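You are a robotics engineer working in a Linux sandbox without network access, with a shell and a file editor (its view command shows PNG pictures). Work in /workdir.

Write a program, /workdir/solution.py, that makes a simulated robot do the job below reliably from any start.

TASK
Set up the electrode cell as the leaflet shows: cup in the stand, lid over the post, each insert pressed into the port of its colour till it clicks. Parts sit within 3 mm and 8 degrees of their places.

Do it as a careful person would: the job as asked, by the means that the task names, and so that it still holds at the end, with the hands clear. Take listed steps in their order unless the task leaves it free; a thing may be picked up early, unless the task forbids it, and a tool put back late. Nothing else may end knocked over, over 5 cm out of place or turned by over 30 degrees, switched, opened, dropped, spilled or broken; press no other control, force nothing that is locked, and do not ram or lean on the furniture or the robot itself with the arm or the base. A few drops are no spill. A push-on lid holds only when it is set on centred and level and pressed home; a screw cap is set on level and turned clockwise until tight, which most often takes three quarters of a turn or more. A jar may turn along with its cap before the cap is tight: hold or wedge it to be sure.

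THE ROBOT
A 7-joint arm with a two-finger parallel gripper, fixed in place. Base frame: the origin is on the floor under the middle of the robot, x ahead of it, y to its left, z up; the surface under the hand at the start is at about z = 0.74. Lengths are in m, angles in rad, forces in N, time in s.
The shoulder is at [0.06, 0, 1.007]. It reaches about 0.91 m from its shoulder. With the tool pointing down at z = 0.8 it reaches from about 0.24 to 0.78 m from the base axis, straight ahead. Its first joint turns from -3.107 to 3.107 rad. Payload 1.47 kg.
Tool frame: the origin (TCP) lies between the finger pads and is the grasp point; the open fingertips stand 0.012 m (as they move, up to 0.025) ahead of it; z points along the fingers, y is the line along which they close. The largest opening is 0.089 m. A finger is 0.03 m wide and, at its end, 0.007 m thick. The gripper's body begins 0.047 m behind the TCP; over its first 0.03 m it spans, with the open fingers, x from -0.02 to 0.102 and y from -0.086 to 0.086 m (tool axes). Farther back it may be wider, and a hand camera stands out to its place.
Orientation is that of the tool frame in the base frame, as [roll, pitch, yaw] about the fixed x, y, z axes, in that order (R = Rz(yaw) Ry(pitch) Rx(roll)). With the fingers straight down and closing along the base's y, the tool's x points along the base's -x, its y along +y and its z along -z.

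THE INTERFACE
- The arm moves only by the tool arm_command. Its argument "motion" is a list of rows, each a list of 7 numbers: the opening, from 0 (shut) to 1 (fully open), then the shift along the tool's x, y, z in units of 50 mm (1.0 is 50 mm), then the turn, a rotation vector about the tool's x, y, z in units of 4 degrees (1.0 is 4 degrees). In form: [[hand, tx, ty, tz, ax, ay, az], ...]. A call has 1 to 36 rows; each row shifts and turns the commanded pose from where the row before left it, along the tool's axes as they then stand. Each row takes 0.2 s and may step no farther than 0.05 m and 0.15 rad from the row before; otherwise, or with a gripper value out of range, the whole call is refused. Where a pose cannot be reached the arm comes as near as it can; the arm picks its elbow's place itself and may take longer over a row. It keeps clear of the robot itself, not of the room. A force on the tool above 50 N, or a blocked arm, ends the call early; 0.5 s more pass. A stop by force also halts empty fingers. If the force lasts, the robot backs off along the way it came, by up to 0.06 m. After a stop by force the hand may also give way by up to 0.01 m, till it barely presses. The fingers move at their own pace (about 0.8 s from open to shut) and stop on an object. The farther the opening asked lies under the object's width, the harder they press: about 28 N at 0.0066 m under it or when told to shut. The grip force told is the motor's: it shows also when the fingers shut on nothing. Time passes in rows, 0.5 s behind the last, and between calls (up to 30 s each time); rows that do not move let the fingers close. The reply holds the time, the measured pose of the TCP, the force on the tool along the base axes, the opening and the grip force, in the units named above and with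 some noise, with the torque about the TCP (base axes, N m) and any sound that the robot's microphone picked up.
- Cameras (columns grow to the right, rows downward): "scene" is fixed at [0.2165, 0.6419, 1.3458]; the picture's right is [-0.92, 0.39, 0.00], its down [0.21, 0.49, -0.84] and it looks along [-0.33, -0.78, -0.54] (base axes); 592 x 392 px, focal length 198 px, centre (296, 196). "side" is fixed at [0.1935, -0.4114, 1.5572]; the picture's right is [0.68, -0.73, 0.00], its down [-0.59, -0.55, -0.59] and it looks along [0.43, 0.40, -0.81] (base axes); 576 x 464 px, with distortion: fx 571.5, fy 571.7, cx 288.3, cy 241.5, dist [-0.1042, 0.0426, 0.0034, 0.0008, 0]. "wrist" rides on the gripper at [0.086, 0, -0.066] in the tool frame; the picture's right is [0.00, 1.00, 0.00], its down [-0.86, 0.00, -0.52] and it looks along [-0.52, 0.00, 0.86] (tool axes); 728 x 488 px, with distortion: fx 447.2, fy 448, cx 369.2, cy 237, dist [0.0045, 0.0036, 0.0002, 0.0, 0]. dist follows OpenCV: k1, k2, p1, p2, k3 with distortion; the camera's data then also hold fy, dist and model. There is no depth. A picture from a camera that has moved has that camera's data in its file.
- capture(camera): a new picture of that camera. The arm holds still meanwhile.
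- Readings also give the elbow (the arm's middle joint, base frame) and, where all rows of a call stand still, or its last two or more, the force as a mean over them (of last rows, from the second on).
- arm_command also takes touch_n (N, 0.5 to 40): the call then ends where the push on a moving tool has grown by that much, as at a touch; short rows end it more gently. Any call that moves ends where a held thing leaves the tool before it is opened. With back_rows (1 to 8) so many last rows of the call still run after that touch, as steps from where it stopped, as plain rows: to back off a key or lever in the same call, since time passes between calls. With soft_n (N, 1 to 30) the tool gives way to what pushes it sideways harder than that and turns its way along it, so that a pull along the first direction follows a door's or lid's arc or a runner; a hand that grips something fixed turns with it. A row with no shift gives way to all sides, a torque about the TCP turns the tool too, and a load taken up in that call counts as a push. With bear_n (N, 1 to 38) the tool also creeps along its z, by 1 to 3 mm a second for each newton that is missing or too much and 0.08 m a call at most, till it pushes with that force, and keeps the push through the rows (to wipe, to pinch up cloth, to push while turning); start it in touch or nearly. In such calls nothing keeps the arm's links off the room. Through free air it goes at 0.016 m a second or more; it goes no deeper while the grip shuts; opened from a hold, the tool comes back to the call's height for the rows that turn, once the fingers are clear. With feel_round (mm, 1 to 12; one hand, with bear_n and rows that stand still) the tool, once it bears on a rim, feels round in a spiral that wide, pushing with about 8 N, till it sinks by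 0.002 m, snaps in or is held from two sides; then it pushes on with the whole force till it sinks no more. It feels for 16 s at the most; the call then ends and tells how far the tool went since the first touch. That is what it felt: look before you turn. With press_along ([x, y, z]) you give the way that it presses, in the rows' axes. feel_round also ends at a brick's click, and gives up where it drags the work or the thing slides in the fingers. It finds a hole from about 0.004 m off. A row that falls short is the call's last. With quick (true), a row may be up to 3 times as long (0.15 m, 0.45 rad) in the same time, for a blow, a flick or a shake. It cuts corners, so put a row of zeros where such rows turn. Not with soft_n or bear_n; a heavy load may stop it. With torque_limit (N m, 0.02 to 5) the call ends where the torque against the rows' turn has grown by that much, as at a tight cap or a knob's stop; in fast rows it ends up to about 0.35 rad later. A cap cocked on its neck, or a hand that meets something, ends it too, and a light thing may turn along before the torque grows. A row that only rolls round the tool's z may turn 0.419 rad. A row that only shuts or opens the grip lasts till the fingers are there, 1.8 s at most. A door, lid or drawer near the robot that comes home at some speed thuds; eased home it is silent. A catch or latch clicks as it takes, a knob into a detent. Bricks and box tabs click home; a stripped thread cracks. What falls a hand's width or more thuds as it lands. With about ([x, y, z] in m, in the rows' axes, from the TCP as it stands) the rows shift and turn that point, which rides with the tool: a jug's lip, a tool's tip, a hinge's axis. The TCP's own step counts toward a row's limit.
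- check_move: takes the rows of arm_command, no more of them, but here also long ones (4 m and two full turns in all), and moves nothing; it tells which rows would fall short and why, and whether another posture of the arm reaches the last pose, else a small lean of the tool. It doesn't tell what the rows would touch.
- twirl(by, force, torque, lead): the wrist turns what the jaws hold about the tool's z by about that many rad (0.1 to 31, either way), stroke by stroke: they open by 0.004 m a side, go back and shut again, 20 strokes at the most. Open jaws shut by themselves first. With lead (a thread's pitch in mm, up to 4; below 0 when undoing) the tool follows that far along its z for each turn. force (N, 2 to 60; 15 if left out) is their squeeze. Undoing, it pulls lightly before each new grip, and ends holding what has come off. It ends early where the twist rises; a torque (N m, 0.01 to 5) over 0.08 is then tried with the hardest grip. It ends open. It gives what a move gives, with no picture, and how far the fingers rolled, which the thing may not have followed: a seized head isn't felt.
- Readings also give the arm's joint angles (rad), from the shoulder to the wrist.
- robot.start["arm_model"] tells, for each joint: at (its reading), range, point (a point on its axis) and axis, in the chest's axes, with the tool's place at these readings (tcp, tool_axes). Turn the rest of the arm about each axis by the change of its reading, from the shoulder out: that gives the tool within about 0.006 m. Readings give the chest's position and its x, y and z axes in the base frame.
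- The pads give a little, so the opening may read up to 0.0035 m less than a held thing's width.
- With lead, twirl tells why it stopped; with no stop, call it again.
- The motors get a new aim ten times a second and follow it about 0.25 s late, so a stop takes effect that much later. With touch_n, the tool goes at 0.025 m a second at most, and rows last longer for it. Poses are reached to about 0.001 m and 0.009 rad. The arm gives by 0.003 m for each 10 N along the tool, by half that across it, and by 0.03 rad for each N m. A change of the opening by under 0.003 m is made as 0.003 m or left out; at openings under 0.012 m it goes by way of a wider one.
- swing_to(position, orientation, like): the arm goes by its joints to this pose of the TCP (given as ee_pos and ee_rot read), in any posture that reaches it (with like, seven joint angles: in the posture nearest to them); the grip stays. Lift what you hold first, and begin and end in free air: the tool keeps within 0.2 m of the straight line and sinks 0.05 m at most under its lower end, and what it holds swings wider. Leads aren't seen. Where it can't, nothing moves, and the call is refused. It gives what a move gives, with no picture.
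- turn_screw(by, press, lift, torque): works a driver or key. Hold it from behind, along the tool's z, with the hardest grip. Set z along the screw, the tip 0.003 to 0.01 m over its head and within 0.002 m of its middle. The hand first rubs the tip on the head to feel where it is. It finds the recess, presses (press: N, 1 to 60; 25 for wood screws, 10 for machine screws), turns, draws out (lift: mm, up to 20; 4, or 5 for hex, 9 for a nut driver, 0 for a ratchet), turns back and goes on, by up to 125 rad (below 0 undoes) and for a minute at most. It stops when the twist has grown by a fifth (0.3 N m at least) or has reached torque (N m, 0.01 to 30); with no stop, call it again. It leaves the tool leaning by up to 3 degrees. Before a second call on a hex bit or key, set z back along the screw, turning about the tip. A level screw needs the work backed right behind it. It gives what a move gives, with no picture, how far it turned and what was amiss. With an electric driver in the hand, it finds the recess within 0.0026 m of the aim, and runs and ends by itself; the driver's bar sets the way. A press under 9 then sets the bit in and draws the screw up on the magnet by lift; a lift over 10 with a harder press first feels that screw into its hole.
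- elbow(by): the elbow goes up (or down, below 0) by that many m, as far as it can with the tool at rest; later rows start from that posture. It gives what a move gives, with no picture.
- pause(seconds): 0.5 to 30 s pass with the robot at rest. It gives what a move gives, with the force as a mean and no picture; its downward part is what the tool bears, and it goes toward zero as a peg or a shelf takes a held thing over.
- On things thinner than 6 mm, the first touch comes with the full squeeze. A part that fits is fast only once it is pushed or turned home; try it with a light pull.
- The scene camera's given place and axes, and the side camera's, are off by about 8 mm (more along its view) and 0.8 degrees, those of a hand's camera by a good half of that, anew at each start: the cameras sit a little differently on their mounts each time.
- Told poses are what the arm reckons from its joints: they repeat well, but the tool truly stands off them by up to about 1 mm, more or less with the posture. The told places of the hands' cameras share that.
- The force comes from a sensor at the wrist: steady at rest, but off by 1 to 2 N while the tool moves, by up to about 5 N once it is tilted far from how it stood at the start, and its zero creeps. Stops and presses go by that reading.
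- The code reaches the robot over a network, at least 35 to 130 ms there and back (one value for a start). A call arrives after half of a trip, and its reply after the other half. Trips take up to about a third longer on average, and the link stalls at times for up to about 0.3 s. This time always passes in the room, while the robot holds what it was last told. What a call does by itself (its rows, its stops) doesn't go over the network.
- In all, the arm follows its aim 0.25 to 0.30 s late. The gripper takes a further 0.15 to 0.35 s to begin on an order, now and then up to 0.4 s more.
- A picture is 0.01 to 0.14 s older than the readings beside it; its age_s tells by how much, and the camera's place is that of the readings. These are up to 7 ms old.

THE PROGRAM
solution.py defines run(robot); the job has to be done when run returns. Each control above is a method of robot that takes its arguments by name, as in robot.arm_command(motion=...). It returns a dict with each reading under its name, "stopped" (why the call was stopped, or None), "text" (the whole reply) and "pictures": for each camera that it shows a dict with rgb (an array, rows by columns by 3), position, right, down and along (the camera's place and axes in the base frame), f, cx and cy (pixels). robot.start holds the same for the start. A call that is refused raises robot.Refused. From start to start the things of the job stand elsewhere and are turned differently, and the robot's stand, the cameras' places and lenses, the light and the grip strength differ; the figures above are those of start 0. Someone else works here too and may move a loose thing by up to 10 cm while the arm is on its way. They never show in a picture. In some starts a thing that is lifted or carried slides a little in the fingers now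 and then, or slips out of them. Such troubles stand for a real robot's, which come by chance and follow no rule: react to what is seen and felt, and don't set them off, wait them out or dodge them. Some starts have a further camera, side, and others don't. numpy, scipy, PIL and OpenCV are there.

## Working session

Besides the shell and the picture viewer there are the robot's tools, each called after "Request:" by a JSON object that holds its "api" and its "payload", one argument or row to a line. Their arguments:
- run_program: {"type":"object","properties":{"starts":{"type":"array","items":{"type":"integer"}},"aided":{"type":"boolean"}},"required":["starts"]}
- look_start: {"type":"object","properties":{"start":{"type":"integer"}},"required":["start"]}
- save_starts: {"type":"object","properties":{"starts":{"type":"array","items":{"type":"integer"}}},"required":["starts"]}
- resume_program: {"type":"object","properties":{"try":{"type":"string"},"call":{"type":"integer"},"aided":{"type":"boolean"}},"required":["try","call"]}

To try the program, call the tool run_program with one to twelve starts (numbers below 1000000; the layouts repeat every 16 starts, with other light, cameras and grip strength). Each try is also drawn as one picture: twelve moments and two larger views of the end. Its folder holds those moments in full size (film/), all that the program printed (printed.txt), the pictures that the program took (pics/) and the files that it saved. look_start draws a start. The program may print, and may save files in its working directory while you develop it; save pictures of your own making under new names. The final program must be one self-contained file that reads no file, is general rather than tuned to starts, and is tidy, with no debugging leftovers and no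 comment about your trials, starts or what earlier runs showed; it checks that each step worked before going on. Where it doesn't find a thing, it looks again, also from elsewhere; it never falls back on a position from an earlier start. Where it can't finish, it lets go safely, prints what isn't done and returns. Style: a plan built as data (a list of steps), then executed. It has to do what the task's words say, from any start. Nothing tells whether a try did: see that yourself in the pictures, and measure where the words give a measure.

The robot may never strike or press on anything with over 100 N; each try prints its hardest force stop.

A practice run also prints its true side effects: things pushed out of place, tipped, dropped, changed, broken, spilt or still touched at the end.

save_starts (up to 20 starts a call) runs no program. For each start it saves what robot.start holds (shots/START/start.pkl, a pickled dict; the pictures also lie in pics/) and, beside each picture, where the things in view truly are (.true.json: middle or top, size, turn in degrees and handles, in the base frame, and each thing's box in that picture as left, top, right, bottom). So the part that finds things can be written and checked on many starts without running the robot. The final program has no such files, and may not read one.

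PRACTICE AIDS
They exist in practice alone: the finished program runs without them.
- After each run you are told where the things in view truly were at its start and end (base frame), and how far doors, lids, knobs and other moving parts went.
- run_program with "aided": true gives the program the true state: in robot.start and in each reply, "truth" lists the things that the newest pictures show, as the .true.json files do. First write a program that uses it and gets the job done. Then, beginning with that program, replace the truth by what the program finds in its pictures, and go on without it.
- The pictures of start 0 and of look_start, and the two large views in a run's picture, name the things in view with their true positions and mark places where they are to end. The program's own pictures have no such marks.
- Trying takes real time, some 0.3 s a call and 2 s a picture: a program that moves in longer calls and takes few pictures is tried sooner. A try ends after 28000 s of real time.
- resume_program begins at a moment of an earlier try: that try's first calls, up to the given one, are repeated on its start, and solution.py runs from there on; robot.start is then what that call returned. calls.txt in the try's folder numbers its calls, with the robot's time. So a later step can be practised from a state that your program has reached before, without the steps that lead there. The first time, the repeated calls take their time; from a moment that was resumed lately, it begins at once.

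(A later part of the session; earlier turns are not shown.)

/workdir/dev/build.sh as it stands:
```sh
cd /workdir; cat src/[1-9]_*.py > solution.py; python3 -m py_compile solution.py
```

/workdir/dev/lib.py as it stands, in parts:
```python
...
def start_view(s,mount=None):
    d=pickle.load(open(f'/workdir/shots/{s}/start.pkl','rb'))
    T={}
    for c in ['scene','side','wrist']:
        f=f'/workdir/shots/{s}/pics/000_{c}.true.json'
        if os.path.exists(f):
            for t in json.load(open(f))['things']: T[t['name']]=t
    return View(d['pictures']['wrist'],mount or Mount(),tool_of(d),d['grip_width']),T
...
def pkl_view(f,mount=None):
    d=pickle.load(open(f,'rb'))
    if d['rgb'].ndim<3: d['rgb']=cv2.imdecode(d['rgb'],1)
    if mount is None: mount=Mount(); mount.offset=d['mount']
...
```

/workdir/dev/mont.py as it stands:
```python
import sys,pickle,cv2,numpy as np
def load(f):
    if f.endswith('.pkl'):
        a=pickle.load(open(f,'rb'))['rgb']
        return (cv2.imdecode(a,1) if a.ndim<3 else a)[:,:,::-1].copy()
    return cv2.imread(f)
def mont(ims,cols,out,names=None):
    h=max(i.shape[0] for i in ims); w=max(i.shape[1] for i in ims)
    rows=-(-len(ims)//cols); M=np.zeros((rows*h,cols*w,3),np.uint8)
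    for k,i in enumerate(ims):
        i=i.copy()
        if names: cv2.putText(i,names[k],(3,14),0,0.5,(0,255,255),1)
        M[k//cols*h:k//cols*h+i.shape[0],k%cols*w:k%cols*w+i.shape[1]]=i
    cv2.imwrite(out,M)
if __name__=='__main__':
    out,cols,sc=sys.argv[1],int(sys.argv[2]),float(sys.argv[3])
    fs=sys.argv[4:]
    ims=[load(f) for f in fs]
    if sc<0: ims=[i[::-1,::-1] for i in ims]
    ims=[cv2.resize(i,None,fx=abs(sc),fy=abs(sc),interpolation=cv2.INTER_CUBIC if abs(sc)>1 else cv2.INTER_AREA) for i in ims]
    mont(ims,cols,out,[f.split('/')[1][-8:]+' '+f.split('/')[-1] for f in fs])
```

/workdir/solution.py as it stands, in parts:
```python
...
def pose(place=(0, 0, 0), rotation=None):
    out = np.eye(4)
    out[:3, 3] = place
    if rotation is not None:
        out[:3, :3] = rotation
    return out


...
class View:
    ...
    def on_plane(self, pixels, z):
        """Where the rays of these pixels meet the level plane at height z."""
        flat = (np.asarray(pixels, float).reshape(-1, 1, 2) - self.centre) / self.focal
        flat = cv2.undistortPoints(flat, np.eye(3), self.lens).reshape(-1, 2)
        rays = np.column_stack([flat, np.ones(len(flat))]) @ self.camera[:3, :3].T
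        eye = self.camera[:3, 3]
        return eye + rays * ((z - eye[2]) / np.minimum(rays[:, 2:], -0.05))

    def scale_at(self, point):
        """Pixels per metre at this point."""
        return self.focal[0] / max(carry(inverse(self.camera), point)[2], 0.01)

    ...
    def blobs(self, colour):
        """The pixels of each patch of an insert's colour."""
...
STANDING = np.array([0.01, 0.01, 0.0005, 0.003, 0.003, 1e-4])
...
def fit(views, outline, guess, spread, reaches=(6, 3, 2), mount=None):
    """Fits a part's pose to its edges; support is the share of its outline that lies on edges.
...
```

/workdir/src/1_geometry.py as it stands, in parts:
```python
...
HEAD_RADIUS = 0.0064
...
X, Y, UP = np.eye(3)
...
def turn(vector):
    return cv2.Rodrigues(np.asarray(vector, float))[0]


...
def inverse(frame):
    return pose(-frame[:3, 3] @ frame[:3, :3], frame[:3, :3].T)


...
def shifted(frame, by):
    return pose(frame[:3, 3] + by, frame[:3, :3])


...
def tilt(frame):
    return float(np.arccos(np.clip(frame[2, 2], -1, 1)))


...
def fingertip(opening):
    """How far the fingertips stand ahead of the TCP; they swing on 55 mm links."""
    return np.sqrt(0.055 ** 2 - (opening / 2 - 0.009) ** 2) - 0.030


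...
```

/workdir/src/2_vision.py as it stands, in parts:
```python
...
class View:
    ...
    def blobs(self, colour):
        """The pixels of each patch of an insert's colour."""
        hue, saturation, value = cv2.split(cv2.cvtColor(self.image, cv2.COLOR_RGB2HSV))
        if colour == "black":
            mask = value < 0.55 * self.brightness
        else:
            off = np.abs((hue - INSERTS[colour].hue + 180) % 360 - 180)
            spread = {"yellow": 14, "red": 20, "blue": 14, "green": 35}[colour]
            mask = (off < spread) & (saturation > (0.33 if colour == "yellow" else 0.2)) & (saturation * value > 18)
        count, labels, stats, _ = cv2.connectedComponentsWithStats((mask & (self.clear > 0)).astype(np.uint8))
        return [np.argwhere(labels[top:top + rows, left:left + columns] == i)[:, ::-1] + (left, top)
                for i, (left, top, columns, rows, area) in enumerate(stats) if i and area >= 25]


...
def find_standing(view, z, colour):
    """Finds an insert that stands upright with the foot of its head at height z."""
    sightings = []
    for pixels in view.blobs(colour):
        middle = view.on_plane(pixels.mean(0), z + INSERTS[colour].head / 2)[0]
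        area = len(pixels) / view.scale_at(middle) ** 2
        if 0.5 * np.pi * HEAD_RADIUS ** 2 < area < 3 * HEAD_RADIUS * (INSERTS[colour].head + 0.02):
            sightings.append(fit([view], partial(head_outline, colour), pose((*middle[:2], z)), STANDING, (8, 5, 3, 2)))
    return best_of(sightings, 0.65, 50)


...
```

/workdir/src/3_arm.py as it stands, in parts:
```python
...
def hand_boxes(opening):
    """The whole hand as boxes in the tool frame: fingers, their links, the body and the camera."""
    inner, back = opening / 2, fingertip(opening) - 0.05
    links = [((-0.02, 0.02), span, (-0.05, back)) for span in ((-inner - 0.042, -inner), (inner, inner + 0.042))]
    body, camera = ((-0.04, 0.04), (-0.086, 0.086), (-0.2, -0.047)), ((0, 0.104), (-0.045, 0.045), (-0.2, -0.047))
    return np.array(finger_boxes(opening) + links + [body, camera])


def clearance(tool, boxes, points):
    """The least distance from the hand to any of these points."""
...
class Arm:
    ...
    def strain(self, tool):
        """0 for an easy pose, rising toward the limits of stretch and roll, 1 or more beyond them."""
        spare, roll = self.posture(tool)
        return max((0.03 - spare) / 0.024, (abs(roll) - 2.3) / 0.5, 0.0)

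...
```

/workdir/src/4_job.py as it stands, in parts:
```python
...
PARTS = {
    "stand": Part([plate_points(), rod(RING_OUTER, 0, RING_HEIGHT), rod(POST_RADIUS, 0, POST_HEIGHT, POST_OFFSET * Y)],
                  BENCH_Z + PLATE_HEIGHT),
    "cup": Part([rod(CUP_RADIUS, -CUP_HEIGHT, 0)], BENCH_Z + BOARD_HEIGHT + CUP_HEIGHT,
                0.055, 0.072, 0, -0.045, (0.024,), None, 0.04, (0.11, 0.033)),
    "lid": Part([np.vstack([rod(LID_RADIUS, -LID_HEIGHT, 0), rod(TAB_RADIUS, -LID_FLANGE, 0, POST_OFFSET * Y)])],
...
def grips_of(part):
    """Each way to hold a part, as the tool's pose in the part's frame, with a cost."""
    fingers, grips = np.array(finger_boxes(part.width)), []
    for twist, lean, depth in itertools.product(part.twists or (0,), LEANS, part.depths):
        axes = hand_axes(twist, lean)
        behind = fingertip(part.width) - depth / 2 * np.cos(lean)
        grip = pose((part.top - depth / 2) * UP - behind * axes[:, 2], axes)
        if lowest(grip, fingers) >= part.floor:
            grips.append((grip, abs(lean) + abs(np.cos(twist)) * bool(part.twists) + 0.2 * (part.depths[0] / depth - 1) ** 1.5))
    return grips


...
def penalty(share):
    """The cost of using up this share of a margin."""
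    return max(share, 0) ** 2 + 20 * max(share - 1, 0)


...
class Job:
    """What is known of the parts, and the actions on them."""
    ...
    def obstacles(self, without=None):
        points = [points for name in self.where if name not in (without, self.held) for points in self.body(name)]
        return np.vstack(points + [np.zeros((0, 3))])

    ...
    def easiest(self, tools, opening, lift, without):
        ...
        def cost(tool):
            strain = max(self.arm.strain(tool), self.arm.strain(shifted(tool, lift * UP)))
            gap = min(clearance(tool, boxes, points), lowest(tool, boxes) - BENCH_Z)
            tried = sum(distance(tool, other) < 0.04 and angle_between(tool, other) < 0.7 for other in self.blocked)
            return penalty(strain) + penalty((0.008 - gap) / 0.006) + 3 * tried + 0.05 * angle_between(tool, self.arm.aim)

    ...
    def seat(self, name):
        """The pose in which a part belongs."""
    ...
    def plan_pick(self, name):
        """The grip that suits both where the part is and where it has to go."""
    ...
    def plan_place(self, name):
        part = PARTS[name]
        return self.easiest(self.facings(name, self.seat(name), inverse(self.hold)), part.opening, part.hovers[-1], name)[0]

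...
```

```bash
            seen = best_of(filter(None, [self.search(name, view) for view in views]), 0, 0)
            note("stock", name, seen)
            if seen:
                self.where[name] = seen.frame

    def put(self, name):
        """Puts a part in its place."""
        if name in self.seated and self.in_place(name):
            return
        if self.held != name:
            self.pick(name)
        self.place(name)
        if not self.in_place(name):
            raise Trouble(f"the {name} does not sit as it should")

    def press_home(self, colour):
        """Presses a seated insert with the fingertips till it clicks."""
        arm = self.arm
        arm.grip(PRESS_OPENING)
        goal = self.approach(["lid", colour], partial(self.plan_press, colour), lambda: 0.035 * UP)
        hover, rest, clicks = arm.aim, arm.force, arm.clicks
        met = arm.feel_to(shifted(goal, -0.005 * UP), 3.5, 0.003)
        note("press", colour, 1000 * (arm.tool - goal)[:3, 3], met)
        if met and arm.tool[2, 3] - goal[2, 3] < 0.005:
            arm.press(rest, PRESS_FORCE, 0.008)
        note("press", colour, 1000 * (arm.tool - goal)[:3, 3], arm.force - rest, arm.clicks - clicks)
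        arm.go(hover, 0.01)
        if arm.clicks == clicks:
            raise Trouble(f"the {colour} insert did not click")

    def withdraw(self):
        self.arm.grip(FULL_OPENING)
        self.look_at(self.where["stand"][:3, 3], 0)


Step = namedtuple("Step", "goal action arguments")
PLAN = [
    Step("parts found and camera calibrated", Job.get_bearings, ()),
    Step("cup in the stand", Job.put, ("cup",)),
    Step("lid over the post", Job.put, ("lid",)),
    *[step for colour in INSERTS for step in (Step(f"{colour} insert in its port", Job.put, (colour,)),
                                              Step(f"{colour} insert clicked home", Job.press_home, (colour,)))],
    Step("hand clear", Job.withdraw, ()),
]


def run(robot):
    job = Job(robot)
    for number, step in enumerate(PLAN):
        for _ in range(3):
            try:
                step.action(job, *step.arguments)
                print(f"done: {step.goal}")
                break
            except Trouble as trouble:
                print(f"{step.goal}: {trouble}")
                job.still_holding()
        else:
            print("not done: " + "; ".join(left.goal for left in PLAN[number:]))
            return
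E
cat > src/9_dev.py <<'E'


# ---- dev only
import pickle as _pickle
_LOG = []
_N = [0]
_OUT = []
def _fmt(a):
    if isinstance(a, Sighting):
        f = a.frame
        return f"[{f[0,3]*1000:.1f} {f[1,3]*1000:.1f} {f[2,3]*1000:.1f}] h{np.degrees(heading(f)):.1f} z[{f[0,2]:.3f} {f[1,2]:.3f}] s{a.support:.2f}/{a.count}"
    if isinstance(a, np.ndarray) and a.shape == (4, 4): return _fmt(Sighting(a, 0, 0))[:-8]
    if isinstance(a, (np.ndarray, tuple)): return "(" + " ".join(f"{x:.2f}" if abs(x) > .05 else f"{x:.3f}" for x in a) + ")"
    if isinstance(a, float): return f"{a:.3f}"
    return str(a)
def note(*a): _OUT.append(f"#{_N[0]} " + " ".join(_fmt(x) for x in a))
_print = print
def print(*a):
    _OUT.append(f"#{_N[0]} >>> " + " ".join(map(str, a)))
    if not str(a[0]).startswith("done"): _print(f"#{_N[0]}", *a)
_KNOWN = ('stopped', 'text', 't', 'ee_pos', 'ee_rot', 'force', 'torque', 'grip_width', 'finger_force', 'joint angles', 'elbow', "joints allow a turn about the tool's z of", 'chest position', 'chest axes', 'truth', 'pictures', 'stops so far', 'mean force', 'taken')
class _Spy:
    def __init__(s, robot): s._r = robot; s.start = robot.start; s.Refused = robot.Refused; s.last = robot.start; s.mount = None
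    def __getattr__(s, name):
        f = getattr(s._r, name)
        def call(**kw):
            r = f(**kw); _N[0] += 1
            _LOG.append((name, kw, {k: v for k, v in r.items() if k != 'pictures'}))
            if name == 'capture':
                d = dict(r["pictures"][kw['camera']]); d.update(ee_pos=s.last['ee_pos'], ee_rot=s.last['ee_rot'], grip_width=s.last['grip_width'], mount=_JOB[0].arm.mount.offset, truth=r.get('truth'),
                    job={k: copy.deepcopy(v) for k, v in vars(_JOB[0]).items() if k != 'arm' and isinstance(v, (dict, list, set, str, np.ndarray, type(None)))})
                d['rgb'] = cv2.imencode('.png', d['rgb'])[1]
                _pickle.dump(d, open(f"v{_N[0]:03d}.pkl", "wb"))
            elif 'ee_pos' in r:
                s.last = r
                extra = {k: str(v)[:70] for k, v in r.items() if k not in _KNOWN}
                _OUT.append(f"  .{_N[0]} t{r['t']} {name[:5]} {len(kw.get('motion', []))} {[f'{k}={v}' for k, v in kw.items() if k != 'motion'] or ''} p{r['ee_pos']} F{r.get('mean force', r['force'])} w{r['grip_width']} g{r['finger_force']} j7 {r['joint angles'][6]} {extra or ''}")
            return r
        return call
_JOB = []
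_init = Job.__init__
def _init2(self, robot): _JOB.append(self); _init(self, robot)
Job.__init__ = _init2
_run = run
def run(robot):
    try: _run(_Spy(robot))
    finally:
        _pickle.dump(_LOG, open("log.pkl", "wb")); open("notes.txt", "w").write("\n".join(_OUT) + "\n")
E
sed -i "s/    return View(d,mount,tool_of(d),d\['grip_width'\] or 0.0888)/    return View(d,mount,tool_of(d),d['grip_width'])/" dev/lib.py
cat > dev/t_black.py <<'E'
import sys; sys.path.insert(0,'/workdir/dev')
from lib import *
for n in (2,4,6,74,76,109,143):
    v=pkl_view(f'runs/006_start0/v{n:03d}.pkl')
    t=time.time()
    r={c:find_standing(v,.8155,c) for c in INSERTS}; r['cup']=find_cup(v,.818); r['lid']=find_lid(v,.767); r['stand']=find_stand(v,.762,stand_outline)
    print(n,round(time.time()-t,1),{k:(np.round(s.frame[:3,3],3).tolist(),round(s.support,2),s.count) for k,s in r.items() if s})
E
sh dev/build.sh; OMP_NUM_THREADS=1 python3 dev/t_black.py
```

```text
2 0.8 {'cup': ([0.571, 0.263, 0.812], 1.0, 144)}
4 0.6 {'cup': ([0.571, 0.263, 0.808], 1.0, 144), 'lid': ([0.582, 0.126, 0.759], 0.99, 346), 'stand': ([0.558, -0.028, 0.752], 0.97, 192)}
6 0.7 {'yellow': ([0.583, -0.304, 0.815], 0.89, 74), 'red': ([0.588, -0.269, 0.815], 0.82, 74), 'blue': ([0.593, -0.235, 0.815], 0.83, 72), 'green': ([0.599, -0.2, 0.815], 0.86, 72), 'lid': ([0.581, 0.129, 0.756], 0.94, 329), 'stand': ([0.557, -0.023, 0.748], 0.75, 173)}
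74 0.8 {'black': ([0.584, -0.339, 0.815], 1.0, 74), 'yellow': ([0.588, -0.303, 0.815], 1.0, 74), 'red': ([0.593, -0.268, 0.815], 0.85, 75)}
76 0.7 {'black': ([0.584, -0.339, 0.814], 1.0, 74), 'yellow': ([0.588, -0.304, 0.815], 0.96, 75), 'red': ([0.592, -0.269, 0.815], 0.72, 75)}
109 0.8 {'yellow': ([0.586, -0.304, 0.815], 1.0, 75), 'red': ([0.591, -0.268, 0.815], 0.99, 75)}
143 0.9 {'red': ([0.592, -0.268, 0.815], 0.99, 74), 'blue': ([0.597, -0.233, 0.815], 0.96, 75)}
```

```bash
cd /workdir; wc -l src/*.py solution.py; cat > dev/t_black.py <<'E'
import sys; sys.path.insert(0,'/workdir/dev')
from lib import *
m=pkl_view('runs/006_start0/v074.pkl').mount
v=pkl_view('runs/006_start0/v006.pkl',m)
print(v.brightness)
im=np.clip(v.image[:,:,::-1],0,255).astype(np.uint8)
for px in v.blobs('black'):
    mid=v.on_plane(px.mean(0),.8155+.008)[0]; a=len(px)/v.scale_at(mid)**2
    s=fit([v],partial(head_outline,'black'),pose((*mid[:2],.8155)),STANDING,(8,5,3,2))
    print(px.mean(0).round(),len(px),round(a*1e6),np.round(mid,3),round(s.support,2),s.count)
    im[px[:,1],px[:,0],2]=200
cv2.imwrite('/tmp/a.png',cv2.resize(im,None,fx=1.6,fy=1.6))
E
OMP_NUM_THREADS=1 python3 dev/t_black.py
```

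```text
   158 src/1_geometry.py
   391 src/2_vision.py
   169 src/3_arm.py
   458 src/4_job.py
    48 src/9_dev.py
  1224 solution.py
  2448 total
110.666664
[372.  12.] 78 31 [ 0.745 -0.239  0.824] 0.18 72
[184. 123.] 78 34 [ 0.72  -0.1    0.824] 0.19 74
[140. 130.] 54 24 [ 0.725 -0.07   0.824] 0.39 74
[581. 199.] 120 55 [ 0.589 -0.336  0.824] 1.0 75
[282. 309.] 515 264 [ 0.579 -0.116  0.824] 0.28 74
[ 58. 325.] 1585 835 [0.618 0.042 0.824] 0.17 76
[219. 311.] 641 330 [ 0.591 -0.073  0.824] 0.11 75
[168. 324.] 97 51 [ 0.594 -0.034  0.824] 0.5 44
```

View /tmp/a.png

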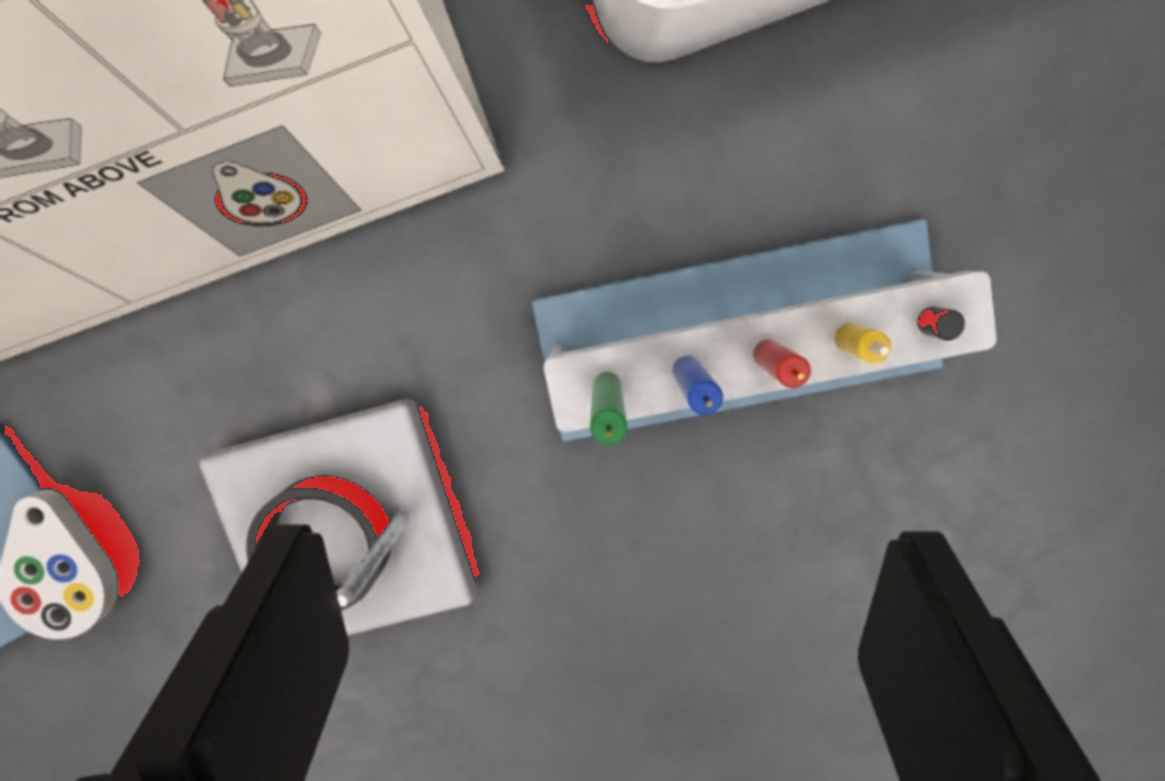

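```bash
cd /workdir; python3 - <<'E'
v=open('src/2_vision.py').read()
v=v.replace('''            mask = value < 0.55 * self.brightness
''','''            around = cv2.morphologyEx(value, cv2.MORPH_CLOSE, np.ones((45, 45), np.uint8))
            mask = (value < np.maximum(0.55 * self.brightness, 0.38 * around)) & (saturation * value < 25)
''')
v=v.replace("if 0.5 * np.pi * HEAD_RADIUS ** 2 < area","if HEAD_RADIUS ** 2 < area")
open('src/2_vision.py','w').write(v)
E
OMP_NUM_THREADS=1 python3 dev/t_black.py | head -8
cat > dev/t_plan.py <<'E'
import sys; sys.path.insert(0,'/workdir/dev')
from lib import *
names={'stand':'cell stand','cup':'glass cell cup','lid':'cell lid','black':'port stopper','yellow':'gas inlet tube','red':'counter electrode','blue':'reference electrode','green':'working electrode'}
for s in map(int,sys.argv[1:]):
    d=pickle.load(open(f'shots/{s}/start.pkl','rb')); _,T=start_view(s)
    class R: start=d
    job=Job(R)
    for k,n in names.items():
        if n in T:
            f=pose((*T[n]['centre'][:2],PARTS[k].rest_z),turn(np.radians(T[n]['yaw'])*UP))
            job.where[k]=f@pose({'stand':-.005,'lid':-.0125}.get(k,0)*Y)
    out=[]
    for k in list(PARTS)[1:]:
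        if k not in job.where: continue
        t=time.time(); g=job.plan_pick(k); L=inverse(job.where[k])@g
        job.held,job.hold=k,inverse(L); p=job.plan_place(k); job.held=None
        b=hand_boxes(PARTS[k].opening)
        out.append(f"{k[:3]} l{np.degrees(tilt(L@np.diag([1,-1,-1,1]))):.0f} d{1000*(PARTS[k].top-(L@pose(fingertip(PARTS[k].width)*UP))[2,3]):.0f} s{job.arm.strain(g):.1f}/{job.arm.strain(shifted(p,PARTS[k].hovers[-1]*UP)):.1f} c{min(99,1000*clearance(g,b,job.obstacles(k))):.0f}/{min(99,1000*clearance(p,b,job.obstacles(k))):.0f} t{time.time()-t:.0f}")
        job.where[k]=job.seat(k); job.seated.append(k)
    print(s,' | '.join(out))
E
OMP_NUM_THREADS=1 python3 dev/t_plan.py 0 1 2 3 4 5 6 7 8 9 10 11 12 13 14 15
```

```text
110.666664
[372.  12.] 78 31 [ 0.745 -0.239  0.824] 0.18 72
[184. 124.] 110 48 [ 0.72  -0.099  0.824] 0.23 74
[141. 131.] 70 31 [ 0.725 -0.071  0.824] 0.41 74
[588. 201.] 420 192 [ 0.586 -0.34   0.824] 1.0 75
[282. 309.] 515 264 [ 0.579 -0.116  0.824] 0.28 74
[ 58. 325.] 1585 835 [0.618 0.042 0.824] 0.17 76
[218. 311.] 717 369 [ 0.591 -0.072  0.824] 0.11 75
0 cup l0 d24 s0.0/0.0 c74/12 t0 | lid l0 d12 s0.0/0.0 c41/9 t0 | bla l0 d9 s0.0/0.0 c10/7 t0 | yel l9 d9 s0.0/0.0 c8/7 t1 | red l0 d20 s0.0/0.0 c11/8 t0 | blu l0 d12 s0.0/0.1 c9/7 t0 | gre l0 d9 s0.0/0.0 c84/7 t1
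1 cup l0 d24 s0.0/0.0 c89/23 t0 | lid l0 d12 s0.0/0.0 c42/9 t0 | bla l0 d9 s0.0/0.0 c10/7 t0 | yel l0 d9 s0.0/0.0 c9/6 t1 | red l0 d20 s0.0/0.0 c11/8 t0 | blu l0 d12 s0.0/0.0 c10/7 t0 | gre l0 d9 s0.0/0.0 c99/7 t1
2 cup l0 d24 s0.0/0.0 c90/16 t0 | lid l0 d12 s0.0/0.0 c21/9 t0 | bla l0 d9 s0.0/0.0 c10/7 t0 | yel l9 d9 s0.0/0.0 c15/7 t1 | red l0 d20 s0.1/0.0 c10/8 t0 | blu l0 d12 s0.0/0.0 c13/7 t0 | gre l0 d9 s0.0/0.0 c99/7 t1
3 cup l0 d24 s0.0/0.0 c57/23 t0 | lid l0 d12 s0.3/0.0 c99/9 t0 | bla l0 d9 s0.0/0.0 c9/7 t0 | yel l0 d9 s0.0/0.2 c10/6 t1 | red l0 d20 s0.0/0.0 c14/7 t0 | blu l0 d12 s0.0/0.0 c9/7 t0 | gre l0 d9 s0.0/0.2 c99/7 t1
4 cup l0 d24 s0.0/0.0 c43/23 t0 | lid l0 d12 s0.0/0.2 c37/9 t0 | bla l0 d9 s0.0/0.0 c10/7 t0 | yel l0 d9 s0.0/0.0 c9/6 t1 | red l0 d20 s0.0/0.0 c10/8 t0 | blu l0 d12 s0.0/0.4 c9/7 t1 | gre l9 d12 s0.0/0.1 c99/5 t1
5 cup l0 d24 s0.0/0.0 c91/8 t0 | lid l0 d12 s0.0/0.0 c60/9 t0 | bla l9 d9 s0.0/0.0 c14/6 t0 | yel l9 d9 s0.0/0.0 c9/8 t1 | red l0 d20 s0.0/0.0 c14/8 t0 | blu l0 d12 s0.1/0.0 c13/7 t0 | gre l0 d9 s0.0/0.0 c73/7 t1
6 cup l0 d24 s0.0/0.0 c57/23 t0 | lid l0 d12 s0.0/0.0 c34/9 t0 | bla l0 d9 s0.0/0.0 c10/7 t0 | yel l9 d9 s0.0/0.0 c8/8 t1 | red l0 d20 s0.0/0.0 c11/8 t0 | blu l0 d12 s0.0/0.1 c9/7 t0 | gre l0 d9 s0.1/0.0 c99/7 t1
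7 cup l9 d24 s0.0/0.0 c50/21 t0 | lid l0 d12 s0.0/0.3 c96/9 t0 | bla l0 d9 s0.0/0.0 c12/7 t0 | yel l0 d9 s0.0/0.0 c12/6 t1 | red l0 d20 s0.0/0.0 c10/8 t0 | blu l0 d12 s0.1/0.0 c10/7 t0 | gre l0 d9 s0.0/0.0 c99/7 t1
8 cup l0 d24 s0.0/0.1 c68/23 t0 | lid l0 d12 s0.4/0.0 c87/9 t0 | bla l0 d9 s0.0/0.0 c10/7 t0 | yel l17 d11 s0.0/0.1 c8/7 t1 | red l0 d20 s0.0/0.0 c10/8 t0 | blu l0 d12 s0.0/0.0 c10/6 t0 | gre l0 d9 s0.0/0.0 c67/7 t1
9 cup l9 d24 s0.0/0.0 c95/13 t0 | lid l0 d12 s0.0/0.0 c65/9 t0 | bla l0 d9 s0.0/0.0 c9/7 t0 | yel l0 d9 s0.0/0.0 c10/6 t1 | red l0 d20 s0.0/0.0 c10/8 t0 | blu l0 d12 s0.0/0.0 c9/7 t0 | gre l0 d9 s0.1/0.0 c81/7 t1
10 cup l17 d23 s0.0/0.0 c75/11 t0 | lid l0 d12 s0.0/0.0 c26/9 t0 | bla l0 d9 s0.0/0.0 c9/7 t0 | yel l0 d9 s0.0/0.0 c9/6 t1 | red l0 d20 s0.0/0.0 c10/8 t0 | blu l0 d12 s0.0/0.0 c9/7 t0 | gre l0 d9 s0.0/0.0 c95/7 t1
11 cup l0 d24 s0.0/0.0 c59/23 t0 | lid l0 d12 s0.0/0.0 c92/9 t0 | bla l0 d9 s0.0/0.0 c9/7 t0 | yel l9 d9 s0.0/0.0 c9/8 t1 | red l0 d20 s0.0/0.0 c11/8 t0 | blu l0 d12 s0.0/0.1 c9/7 t0 | gre l0 d9 s0.0/0.0 c93/7 t1
12 cup l17 d23 s0.0/0.1 c40/16 t0 | lid l0 d12 s0.0/0.0 c35/9 t0 | bla l0 d9 s0.0/0.0 c12/7 t0 | yel l9 d9 s0.0/0.2 c9/6 t1 | red l9 d16 s0.0/0.1 c8/8 t1 | blu l9 d16 s0.0/0.0 c13/5 t1 | gre l26 d8 s0.0/0.5 c90/4 t2
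13 cup l0 d24 s0.0/0.0 c61/22 t0 | lid l0 d12 s0.0/0.0 c63/9 t0 | bla l0 d9 s0.0/0.0 c10/7 t0 | yel l0 d9 s0.0/0.0 c9/6 t1 | red l0 d20 s0.1/0.0 c13/8 t0 | blu l0 d12 s0.0/0.0 c17/7 t0 | gre l0 d9 s0.0/0.0 c99/7 t1
14 cup l17 d23 s0.1/0.0 c58/26 t0 | lid l0 d12 s0.0/0.0 c80/9 t0 | bla l9 d9 s0.0/0.0 c10/8 t0 | yel l9 d9 s0.0/0.0 c10/8 t1 | red l9 d16 s0.0/0.0 c8/8 t0 | blu l9 d12 s0.0/0.0 c9/8 t1 | gre l9 d12 s0.0/0.0 c90/5 t1
15 cup l0 d24 s0.0/0.0 c33/8 t0 | lid l0 d12 s0.0/0.0 c52/9 t0 | bla l0 d9 s0.0/0.0 c9/7 t0 | yel l9 d9 s0.0/0.0 c10/7 t1 | red l0 d20 s0.0/0.0 c10/8 t0 | blu l0 d12 s0.0/0.0 c9/7 t0 | gre l0 d9 s0.0/0.0 c92/7 t1
```

```bash
cd /workdir; python3 - <<'E'
j=open('src/4_job.py').read()
j=j.replace("grips.append((grip, abs(lean) + abs(np.cos(twist)) * bool(part.twists) + 0.2 * (part.depths[0] / depth - 1) ** 1.5))",
"askew = abs(np.cos(twist)) if part.twists else 0\n            grips.append((grip, 2 * abs(lean) + askew + 0.35 * (part.depths[0] / depth - 1) ** 2))")
j=j.replace("penalty((0.008 - gap) / 0.006) + 3 * tried","penalty((0.006 - gap) / 0.0045) + 0.3 * penalty(1 - gap / 0.025) + 3 * tried")
open('src/4_job.py','w').write(j)
E
OMP_NUM_THREADS=1 python3 dev/t_plan.py 0 4 12 14; sh dev/build.sh
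```

```text
0 cup l0 d24 s0.0/0.0 c74/23 t0 | lid l0 d10 s0.0/0.0 c41/10 t0 | bla l0 d12 s0.0/0.0 c17/4 t0 | yel l9 d12 s0.0/0.0 c15/5 t1 | red l0 d16 s0.0/0.0 c15/11 t0 | blu l0 d16 s0.0/0.0 c15/5 t0 | gre l0 d12 s0.0/0.0 c83/5 t0
4 cup l0 d24 s0.0/0.0 c43/23 t0 | lid l0 d10 s0.0/0.2 c37/10 t0 | bla l0 d12 s0.0/0.0 c17/4 t0 | yel l0 d12 s0.0/0.0 c16/4 t1 | red l0 d16 s0.0/0.1 c15/11 t0 | blu l0 d16 s0.0/0.3 c15/5 t0 | gre l9 d12 s0.0/0.1 c99/5 t1
12 cup l17 d23 s0.0/0.1 c40/16 t0 | lid l0 d10 s0.0/0.0 c35/10 t0 | bla l0 d12 s0.0/0.0 c17/4 t0 | yel l0 d20 s0.0/0.4 c14/3 t1 | red l0 d20 s0.0/0.5 c14/8 t1 | blu l9 d16 s0.0/0.0 c16/5 t1 | gre l17 d11 s0.0/0.9 c90/3 t2
14 cup l17 d23 s0.1/0.0 c58/26 t0 | lid l0 d10 s0.0/0.0 c80/10 t0 | bla l0 d12 s0.0/0.0 c17/4 t0 | yel l9 d12 s0.0/0.0 c9/5 t1 | red l9 d16 s0.0/0.0 c8/8 t1 | blu l9 d12 s0.0/0.0 c9/6 t1 | gre l9 d12 s0.0/0.0 c90/5 t1
```

Request:
{"api": "run_program", "payload": {
  "starts": [1,2,3,12],
  "aided": true
}}

```text
start 1: the program ran to its end; ended at 253 s after 163 calls; force stops 0; side effects: none; picture: runs/007_start1/film.png
truly, at the start (base frame, m): cell stand middle [0.611, 0.097, 0.797], turned -114.0 degrees; glass cell cup middle [0.516, 0.414, 0.781], turned -31.0 degrees; cell lid middle [0.521, 0.249, 0.757], turned -29.0 degrees; port stopper middle [0.579, -0.233, 0.816], turned -96.0 degrees; gas inlet tube middle [0.583, -0.197, 0.803], turned -96.0 degrees; counter electrode middle [0.587, -0.162, 0.812], turned -96.0 degrees; reference electrode middle [0.591, -0.126, 0.819], turned -96.0 degrees; working electrode middle [0.595, -0.09, 0.827], turned -96.0 degrees; electrode holder middle [0.587, -0.162, 0.778], turned -96.0 degrees
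truly, at the end (base frame, m): cell stand middle [0.611, 0.097, 0.797], turned -114.0 degrees; glass cell cup middle [0.606, 0.098, 0.797], turned -46.0 degrees; cell lid middle [0.618, 0.093, 0.834], turned -112.0 degrees; port stopper middle [0.592, 0.104, 0.845], turned -93.0 degrees; gas inlet tube middle [0.583, -0.197, 0.803], turned -96.0 degrees; counter electrode middle [0.587, -0.162, 0.812], turned -97.0 degrees; reference electrode middle [0.591, -0.126, 0.819], turned -97.0 degrees; working electrode middle [0.595, -0.09, 0.827], turned -97.0 degrees; cell leaflet middle [0.816, 0.146, 0.873], turned -89.0 degrees; cell parts board middle [0.544, 0.31, 0.744], turned -73.0 degrees; electrode holder middle [0.587, -0.162, 0.778], turned -97.0 degrees
#113 black insert in its port: the black does not sit as it should
#138 black insert in its port: the black is seen in ever other places
#163 black insert in its port: the black is seen in ever other places
#163 not done: black insert in its port; black insert clicked home; yellow insert in its port; yellow insert clicked home; red insert in its port; red insert clicked home; blue insert in its port; blue insert clicked home; green insert in its port; green insert clicked home; hand clear

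start 2: the program ran to its end; ended at 492 s after 310 calls; force stops 0; side effects: none; picture: runs/007_start2/film.png
truly, at the start (base frame, m): cell stand middle [0.561, 0.141, 0.797], turned 9.0 degrees; glass cell cup middle [0.585, 0.444, 0.783], turned 18.0 degrees; cell lid middle [0.618, 0.287, 0.757], turned -86.0 degrees; port stopper middle [0.568, -0.184, 0.816], turned -75.0 degrees; gas inlet tube middle [0.559, -0.149, 0.803], turned -75.0 degrees; counter electrode middle [0.55, -0.115, 0.812], turned -75.0 degrees; reference electrode middle [0.541, -0.08, 0.819], turned -75.0 degrees; working electrode middle [0.532, -0.045, 0.827], turned -75.0 degrees; cell parts board middle [0.56, 0.359, 0.744], turned -88.0 degrees; cell leaflet middle [0.817, 0.213, 0.873], turned -97.0 degrees; electrode holder middle [0.55, -0.115, 0.778], turned -75.0 degrees
truly, at the end (base frame, m): cell stand middle [0.561, 0.141, 0.797], turned 9.0 degrees; glass cell cup middle [0.561, 0.136, 0.797], turned 79.0 degrees; cell lid middle [0.559, 0.148, 0.834], turned 9.0 degrees; port stopper middle [0.564, 0.121, 0.844], turned -82.0 degrees; gas inlet tube middle [0.576, 0.134, 0.832], turned 38.0 degrees; counter electrode middle [0.548, 0.129, 0.842], turned -173.0 degrees; reference electrode middle [0.541, -0.08, 0.819], turned -75.0 degrees; working electrode middle [0.532, -0.045, 0.827], turned -75.0 degrees; electrode holder middle [0.55, -0.115, 0.778], turned -75.0 degrees; cell leaflet middle [0.817, 0.213, 0.873], turned -97.0 degrees; cell parts board middle [0.56, 0.359, 0.744], turned -88.0 degrees
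#227 red insert in its port: the red does not sit as it should
#267 red insert in its port: the red does not sit as it should
#297 red insert clicked home: the red insert did not click
#304 red insert clicked home: the red insert did not click
#310 red insert clicked home: the red insert did not click
#310 not done: red insert clicked home; blue insert in its port; blue insert clicked home; green insert in its port; green insert clicked home; hand clear

start 3: the program ran to its end; ended at 228 s after 125 calls; force stops 0; side effects: none; picture: runs/007_start3/film.png
truly, at the start (base frame, m): cell stand middle [0.707, -0.06, 0.797], turned 36.0 degrees; glass cell cup middle [0.707, 0.201, 0.783], turned -11.0 degrees; cell lid middle [0.6, 0.236, 0.755], turned 72.0 degrees; port stopper middle [0.645, -0.363, 0.816], turned -82.0 degrees; gas inlet tube middle [0.64, -0.328, 0.803], turned -82.0 degrees; counter electrode middle [0.635, -0.292, 0.812], turned -82.0 degrees; reference electrode middle [0.63, -0.256, 0.819], turned -82.0 degrees; working electrode middle [0.625, -0.221, 0.827], turned -82.0 degrees; cell parts board middle [0.659, 0.17, 0.744], turned -96.0 degrees
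truly, at the end (base frame, m): cell stand middle [0.707, -0.06, 0.797], turned 36.0 degrees; glass cell cup middle [0.711, -0.065, 0.797], turned -57.0 degrees; cell lid middle [0.756, 0.045, 0.75], turned 57.0 degrees; port stopper middle [0.645, -0.363, 0.816], turned -82.0 degrees; gas inlet tube middle [0.64, -0.328, 0.803], turned -82.0 degrees; counter electrode middle [0.635, -0.292, 0.812], turned -82.0 degrees; reference electrode middle [0.63, -0.256, 0.819], turned -82.0 degrees; working electrode middle [0.625, -0.221, 0.827], turned -82.0 degrees; cell parts board middle [0.659, 0.17, 0.744], turned -96.0 degrees; cell leaflet middle [0.912, -0.002, 0.873], turned -90.0 degrees
#69 lid over the post: the hand was stopped on its way: stopped in row 6: the held thing left the tool; the commanded pose is now the measured one
#101 lid over the post: the lid was not found
#125 lid over the post: the hand did not get to its place
#125 not done: lid over the post; black insert in its port; black insert clicked home; yellow insert in its port; yellow insert clicked home; red insert in its port; red insert clicked home; blue insert in its port; blue insert clicked home; green insert in its port; green insert clicked home; hand clear

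start 12: the program ran to its end; ended at 455 s after 280 calls; force stops 0; side effects: none; picture: runs/007_start12/film.png
truly, at the start (base frame, m): cell stand middle [0.739, 0.089, 0.797], turned -82.0 degrees; glass cell cup middle [0.718, 0.329, 0.783], turned 86.0 degrees; cell lid middle [0.724, 0.227, 0.757], turned -125.0 degrees; port stopper middle [0.704, -0.178, 0.816], turned -82.0 degrees; gas inlet tube middle [0.699, -0.142, 0.803], turned -82.0 degrees; counter electrode middle [0.693, -0.106, 0.812], turned -82.0 degrees; reference electrode middle [0.688, -0.071, 0.819], turned -82.0 degrees; working electrode middle [0.683, -0.035, 0.827], turned -82.0 degrees; electrode holder middle [0.693, -0.106, 0.778], turned -82.0 degrees
truly, at the end (base frame, m): cell stand middle [0.739, 0.089, 0.797], turned -82.0 degrees; glass cell cup middle [0.734, 0.089, 0.797], turned 84.0 degrees; cell lid middle [0.747, 0.091, 0.834], turned -85.0 degrees; port stopper middle [0.719, 0.088, 0.844], turned -64.0 degrees; gas inlet tube middle [0.731, 0.074, 0.832], turned 118.0 degrees; counter electrode middle [0.728, 0.104, 0.842], turned -110.0 degrees; reference electrode middle [0.688, -0.071, 0.819], turned -81.0 degrees; working electrode middle [0.683, -0.035, 0.827], turned -81.0 degrees; cell leaflet middle [0.972, 0.114, 0.873], turned -88.0 degrees; electrode holder middle [0.694, -0.106, 0.778], turned -81.0 degrees; cell parts board middle [0.749, 0.313, 0.744], turned -104.0 degrees
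#232 red insert in its port: the red does not sit as it should
#254 red insert in its port: the red does not sit as it should
#280 red insert in its port: the red does not sit as it should
#280 not done: red insert in its port; red insert clicked home; blue insert in its port; blue insert clicked home; green insert in its port; green insert clicked home; hand clear
```

```bash
cd /workdir; grep -v '^  \.' runs/007_start1/notes.txt | cut -c1-190 | sed -n '1,95p'
```

```text
#7 stock stand [604.1 96.2 758.5] h-113.9 z[0.000 0.000] s0.96/221
#7 stock cup [512.0 420.3 812.5] h-0.7 z[-0.081 0.272] s1.00/144
#7 stock lid [514.4 235.5 767.6] h-28.6 z[-0.009 -0.002] s0.97/346
#7 stock black [576.6 -234.5 815.0] h0.0 z[0.001 0.000] s1.00/73
#7 stock yellow [580.7 -198.9 815.1] h0.0 z[0.002 0.001] s0.97/74
#7 stock red [584.4 -163.1 814.9] h-0.0 z[0.003 -0.001] s1.00/73
#7 stock blue [588.3 -127.5 815.0] h-0.0 z[0.004 -0.001] s0.95/74
#7 stock green [592.3 -91.9 815.1] h0.0 z[0.003 0.000] s0.99/74
#9 track lid [514.1 235.7 766.7] h-28.4 z[-0.001 -0.002] s0.98/346 [514.2 235.6 766.6] h-28.4 z[-0.001 -0.001] s0.98/346
#11 track lid [515.6 235.4 764.6] h-28.6 z[-0.008 0.006] s1.00/346 [515.6 235.4 764.6] h-28.6 z[-0.006 0.005] s1.00/346
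#13 track lid [516.9 237.6 766.1] h-28.3 z[-0.006 0.000] s0.97/346 [516.9 237.7 766.2] h-28.3 z[-0.005 0.000] s0.97/346
#15 track lid [516.5 238.0 767.4] h-29.4 z[-0.064 0.185] s0.17/346 [513.5 235.0 774.7] h-30.8 z[0.347 0.014] s0.35/346
#15 search lid [513.2 234.4 764.2] h-28.7 z[0.002 0.013] s0.99/346
#17 track lid [513.3 235.0 765.5] h-28.5 z[0.002 0.001] s1.00/346 [513.3 235.0 765.5] h-28.5 z[0.002 0.001] s1.00/346
#19 track lid [513.6 234.5 763.7] h-29.2 z[-0.027 -0.057] s0.23/346 [514.1 239.2 766.4] h-28.5 z[0.001 -0.002] s0.97/346
#21 track lid [512.8 237.5 765.2] h-28.6 z[0.013 -0.006] s1.00/346 [512.8 237.5 765.2] h-28.6 z[0.012 -0.005] s1.00/346
#23 track lid [512.4 234.7 764.7] h-28.6 z[0.001 0.007] s0.97/346 [512.4 234.8 764.7] h-28.7 z[0.001 0.007] s0.97/346
#23 mount [-0.2 -0.8 -1.6] h0.2 z[-0.004 -0.004] [514.7 237.1 765.7] h-28.8 z[0.000 0.002] s0.86/2768
#23 stock stand [606.4 98.1 759.9] h-114.2 z[-0.000 0.000] s0.97/222
#23 stock cup [513.7 423.0 814.1] h-0.7 z[-0.082 0.269] s1.00/144
#23 stock lid [515.3 238.5 768.2] h-28.9 z[-0.011 -0.006] s0.97/346
#23 stock black [578.8 -233.9 815.1] h0.0 z[0.001 0.000] s1.00/74
#23 stock yellow [582.9 -198.2 815.1] h0.0 z[0.001 0.001] s0.99/74
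#23 stock red [586.8 -162.3 815.1] h-0.0 z[0.001 -0.002] s1.00/73
#23 stock blue [590.9 -126.5 815.1] h-0.0 z[0.001 -0.001] s0.95/74
#23 stock green [595.0 -90.8 815.3] h-0.0 z[-0.000 0.001] s0.99/75
#23 >>> done: parts found and camera calibrated
#24 plan pick cup [0.0 0.0 -2.2] h-165.0 z[-0.000 -0.000] 0.042 (0.07 0.60)
#27 track cup [514.1 422.8 813.5] h-0.7 z[-0.083 0.269] s1.00/144 [514.1 422.8 813.5] h-0.7 z[-0.083 0.269] s1.00/144
#27 plan pick cup [0.0 -0.0 -2.2] h-165.0 z[-0.000 -0.000] 0.022 (0.07 0.60)
#27 approach ['cup'] (-0.55 0.13 -0.86) 0.183
#32 hold cup moved (-0.64 0.33 0.14) (0.21 0.09 0.000) [-0.9 -0.5 -1.4] h-165.0 z[0.002 0.001] s1.00/79
#35 hold cup moved (0.55 -0.21 -0.48) (0.048 -0.046 0.000) [-0.4 -0.1 -0.9] h-165.0 z[0.001 0.002] s1.00/80
#35 track stand [605.9 97.6 759.0] h-114.3 z[-0.000 -0.000] s0.84/222 [605.9 97.6 759.0] h-114.5 z[-0.000 -0.000] s0.85/222
#35 approach ['stand'] (-0.84 0.31 -0.78) 0.309
#38 hold cup moved (-0.16 -0.18 0.67) (-0.09 0.06 0.000) [-0.6 -0.0 -1.6] h-165.0 z[0.002 0.001] s1.00/78
#38 track stand [605.7 97.7 759.4] h-114.1 z[-0.000 -0.000] s0.71/223 [605.7 97.7 759.4] h-114.1 z[-0.000 -0.000] s0.71/223
#38 search stand [605.7 97.7 759.4] h-114.1 z[-0.000 -0.000] s0.71/223
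#38 approach ['stand'] (-0.17 1.17 -0.63) 0.174
#40 lower (0.67 -0.37 2.23) True
#44 lower (1.37 -0.47 2.23) (-1.62 0.43 8.14)
#48 track stand [605.8 97.8 759.2] h-114.1 z[-0.000 0.000] s0.72/178 [605.9 97.8 759.2] h-114.1 z[-0.000 0.000] s0.71/178
#48 search stand [605.8 97.8 759.2] h-114.1 z[-0.000 0.000] s0.72/178
#48 track cup [606.2 97.7 831.2] h-15.2 z[-0.000 0.003] s0.94/144 [606.3 97.7 831.2] h-15.2 z[-0.001 0.002] s0.94/144
#48 in place cup True (0.41 -0.09 1.99) (-0.15 -0.025 -15.18)
#48 >>> done: cup in the stand
#49 plan pick lid [0.0 0.0 11.2] h-90.0 z[0.000 0.000] 0.227 (0.21 -0.59)
#53 track lid [514.3 237.0 766.0] h-28.8 z[-0.004 -0.002] s0.98/346 [514.3 237.0 766.0] h-28.8 z[-0.004 -0.002] s0.98/346
#53 plan pick lid [0.0 -0.0 11.2] h-90.0 z[0.000 0.000] 0.227 (0.21 -0.59)
#53 approach ['lid'] (-0.81 -0.028 -0.037) 0.295
#58 hold lid moved (-0.75 0.017 0.11) (-0.12 -0.035 -0.18) [0.4 -0.7 12.0] h-90.0 z[0.005 -0.003] s0.97/318
#63 hold lid moved (0.87 -0.13 -0.013) (-0.042 0.06 -0.028) [0.3 0.1 12.0] h-90.0 z[0.006 -0.002] s0.95/320
#63 track stand [605.6 97.7 759.2] h-114.2 z[-0.000 0.000] s0.81/119 [605.6 97.7 759.2] h-114.2 z[-0.000 0.000] s0.82/119
#63 track cup [608.2 96.5 823.3] h-15.9 z[-0.046 -0.376] s1.00/5 [606.2 96.9 831.2] h-15.3 z[-0.000 0.002] s1.00/2
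#63 track stand [605.6 97.7 759.2] h-114.2 z[-0.000 0.000] s0.82/119 [605.6 97.7 759.2] h-114.2 z[-0.000 0.000] s0.82/119
#63 track cup [608.3 96.5 823.7] h-15.6 z[-0.068 -0.358] s1.00/5 [606.6 96.5 830.8] h-15.3 z[-0.011 0.036] s0.80/5
#63 approach ['stand', 'cup'] (-0.07 0.54 0.47) 0.363
#65 lower (0.57 -0.44 2.13) True
#68 lower (0.67 -0.44 2.03) (-0.95 0.35 6.63)
#72 track stand [605.7 97.7 759.1] h-114.2 z[-0.000 0.000] s1.00/76 [605.6 97.7 759.1] h-114.2 z[-0.000 0.000] s1.00/75
#72 search stand None
#74 track stand [606.5 97.3 759.6] h-114.3 z[-0.000 0.000] s1.00/104 [606.5 97.3 759.5] h-114.3 z[-0.000 0.000] s1.00/104
#74 track lid [605.9 97.7 843.2] h-114.5 z[-0.011 0.018] s1.00/346 [605.9 97.7 843.2] h-114.5 z[-0.010 0.017] s1.00/346
#74 in place lid True (-0.018 -1.09 1.85) (0.99 -0.68 -0.11)
#74 >>> done: lid over the post
#75 plan pick black [0.0 0.0 28.9] h90.0 z[0.000 -0.000] 0.728 (0.15 1.15)
#79 track black [578.1 -234.1 813.6] h-0.0 z[0.001 -0.001] s1.00/74 [578.1 -234.1 813.6] h-0.0 z[0.001 -0.001] s1.00/74
#79 plan pick black [0.0 0.0 28.9] h90.0 z[0.000 -0.000] 0.629 (0.15 1.15)
#79 approach ['black'] (-0.92 -0.35 -1.63) 0.398
#84 hold black moved (-0.51 0.62 -0.16) (2.57 0.38 0.000) [-1.0 0.5 30.1] h89.9 z[0.051 -0.005] s0.72/64
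#88 hold black moved (-0.13 0.08 0.32) (0.27 -0.45 0.004) [-1.1 0.6 29.8] h89.9 z[0.056 0.003] s0.64/66
#88 track lid [605.8 97.6 843.4] h-114.6 z[0.002 0.001] s1.00/281 [605.8 97.6 843.4] h-114.6 z[0.002 0.001] s1.00/281
#88 approach ['lid'] (-0.27 0.39 0.63) 1.219
#90 lower (1.17 -1.19 14.47) True
#94 lower (1.17 -1.09 14.37) (-1.27 0.23 7.34)
#97 hold black moved (0.40 0.16 -0.26) (-0.10 -0.08 0.000) [-1.3 0.2 30.1] h89.9 z[0.054 0.005] s0.71/62
#97 track lid [605.8 97.6 843.1] h-114.6 z[0.000 -0.000] s1.00/285 [605.8 97.6 843.1] h-114.6 z[0.001 -0.000] s1.00/285
#97 approach ['lid'] (-0.99 0.77 0.35) 0.194
#99 lower (1.69 -1.07 14.35) True
#104 lower (0.89 -0.57 8.85) (-1.19 0.59 0.67)
#105 lower (0.79 -0.27 0.05) True
#108 lower (0.69 -0.67 -0.15) (-1.34 0.25 6.25)
#113 track lid [606.4 96.1 843.2] h-112.3 z[-0.000 0.003] s0.99/313 [606.4 96.1 843.2] h-112.4 z[-0.001 0.003] s0.99/313
#113 track black [592.0 102.9 842.6] h-112.4 z[0.001 0.005] s0.51/74 [592.4 102.9 842.7] h-112.4 z[-0.024 0.003] s0.53/74
#113 track stand [606.6 97.8 759.3] h-114.2 z[-0.000 0.000] s0.98/58 [606.5 97.8 759.3] h-114.2 z[-0.000 0.000] s0.98/58
#113 search stand None
#113 in place black False (0.000 0.000 0.000) (0.000 0.000 0.000)
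#113 >>> black insert in its port: the black does not sit as it should
#114 plan pick black [0.0 0.0 31.9] h-150.0 z[0.000 0.000] 0.842 (0.17 1.63)
#116 track black [592.0 103.2 842.8] h-112.4 z[-0.001 0.003] s0.54/74 [592.0 103.2 842.8] h-112.4 z[-0.001 0.003] s0.54/74
#116 search black None
#118 track black [592.2 102.3 843.2] h-112.4 z[-0.001 0.004] s0.25/72 [594.1 101.3 843.3] h-112.4 z[-0.000 0.003] s0.77/71
#118 search black [594.1 101.3 843.3] h-112.4 z[-0.000 0.003] s0.77/71
#118 plan pick black [-0.0 0.0 31.9] h-60.0 z[0.000 0.000] 0.868 (0.17 0.06)
#118 approach ['black'] (16.83 1.90 -101.91) 20.257
```

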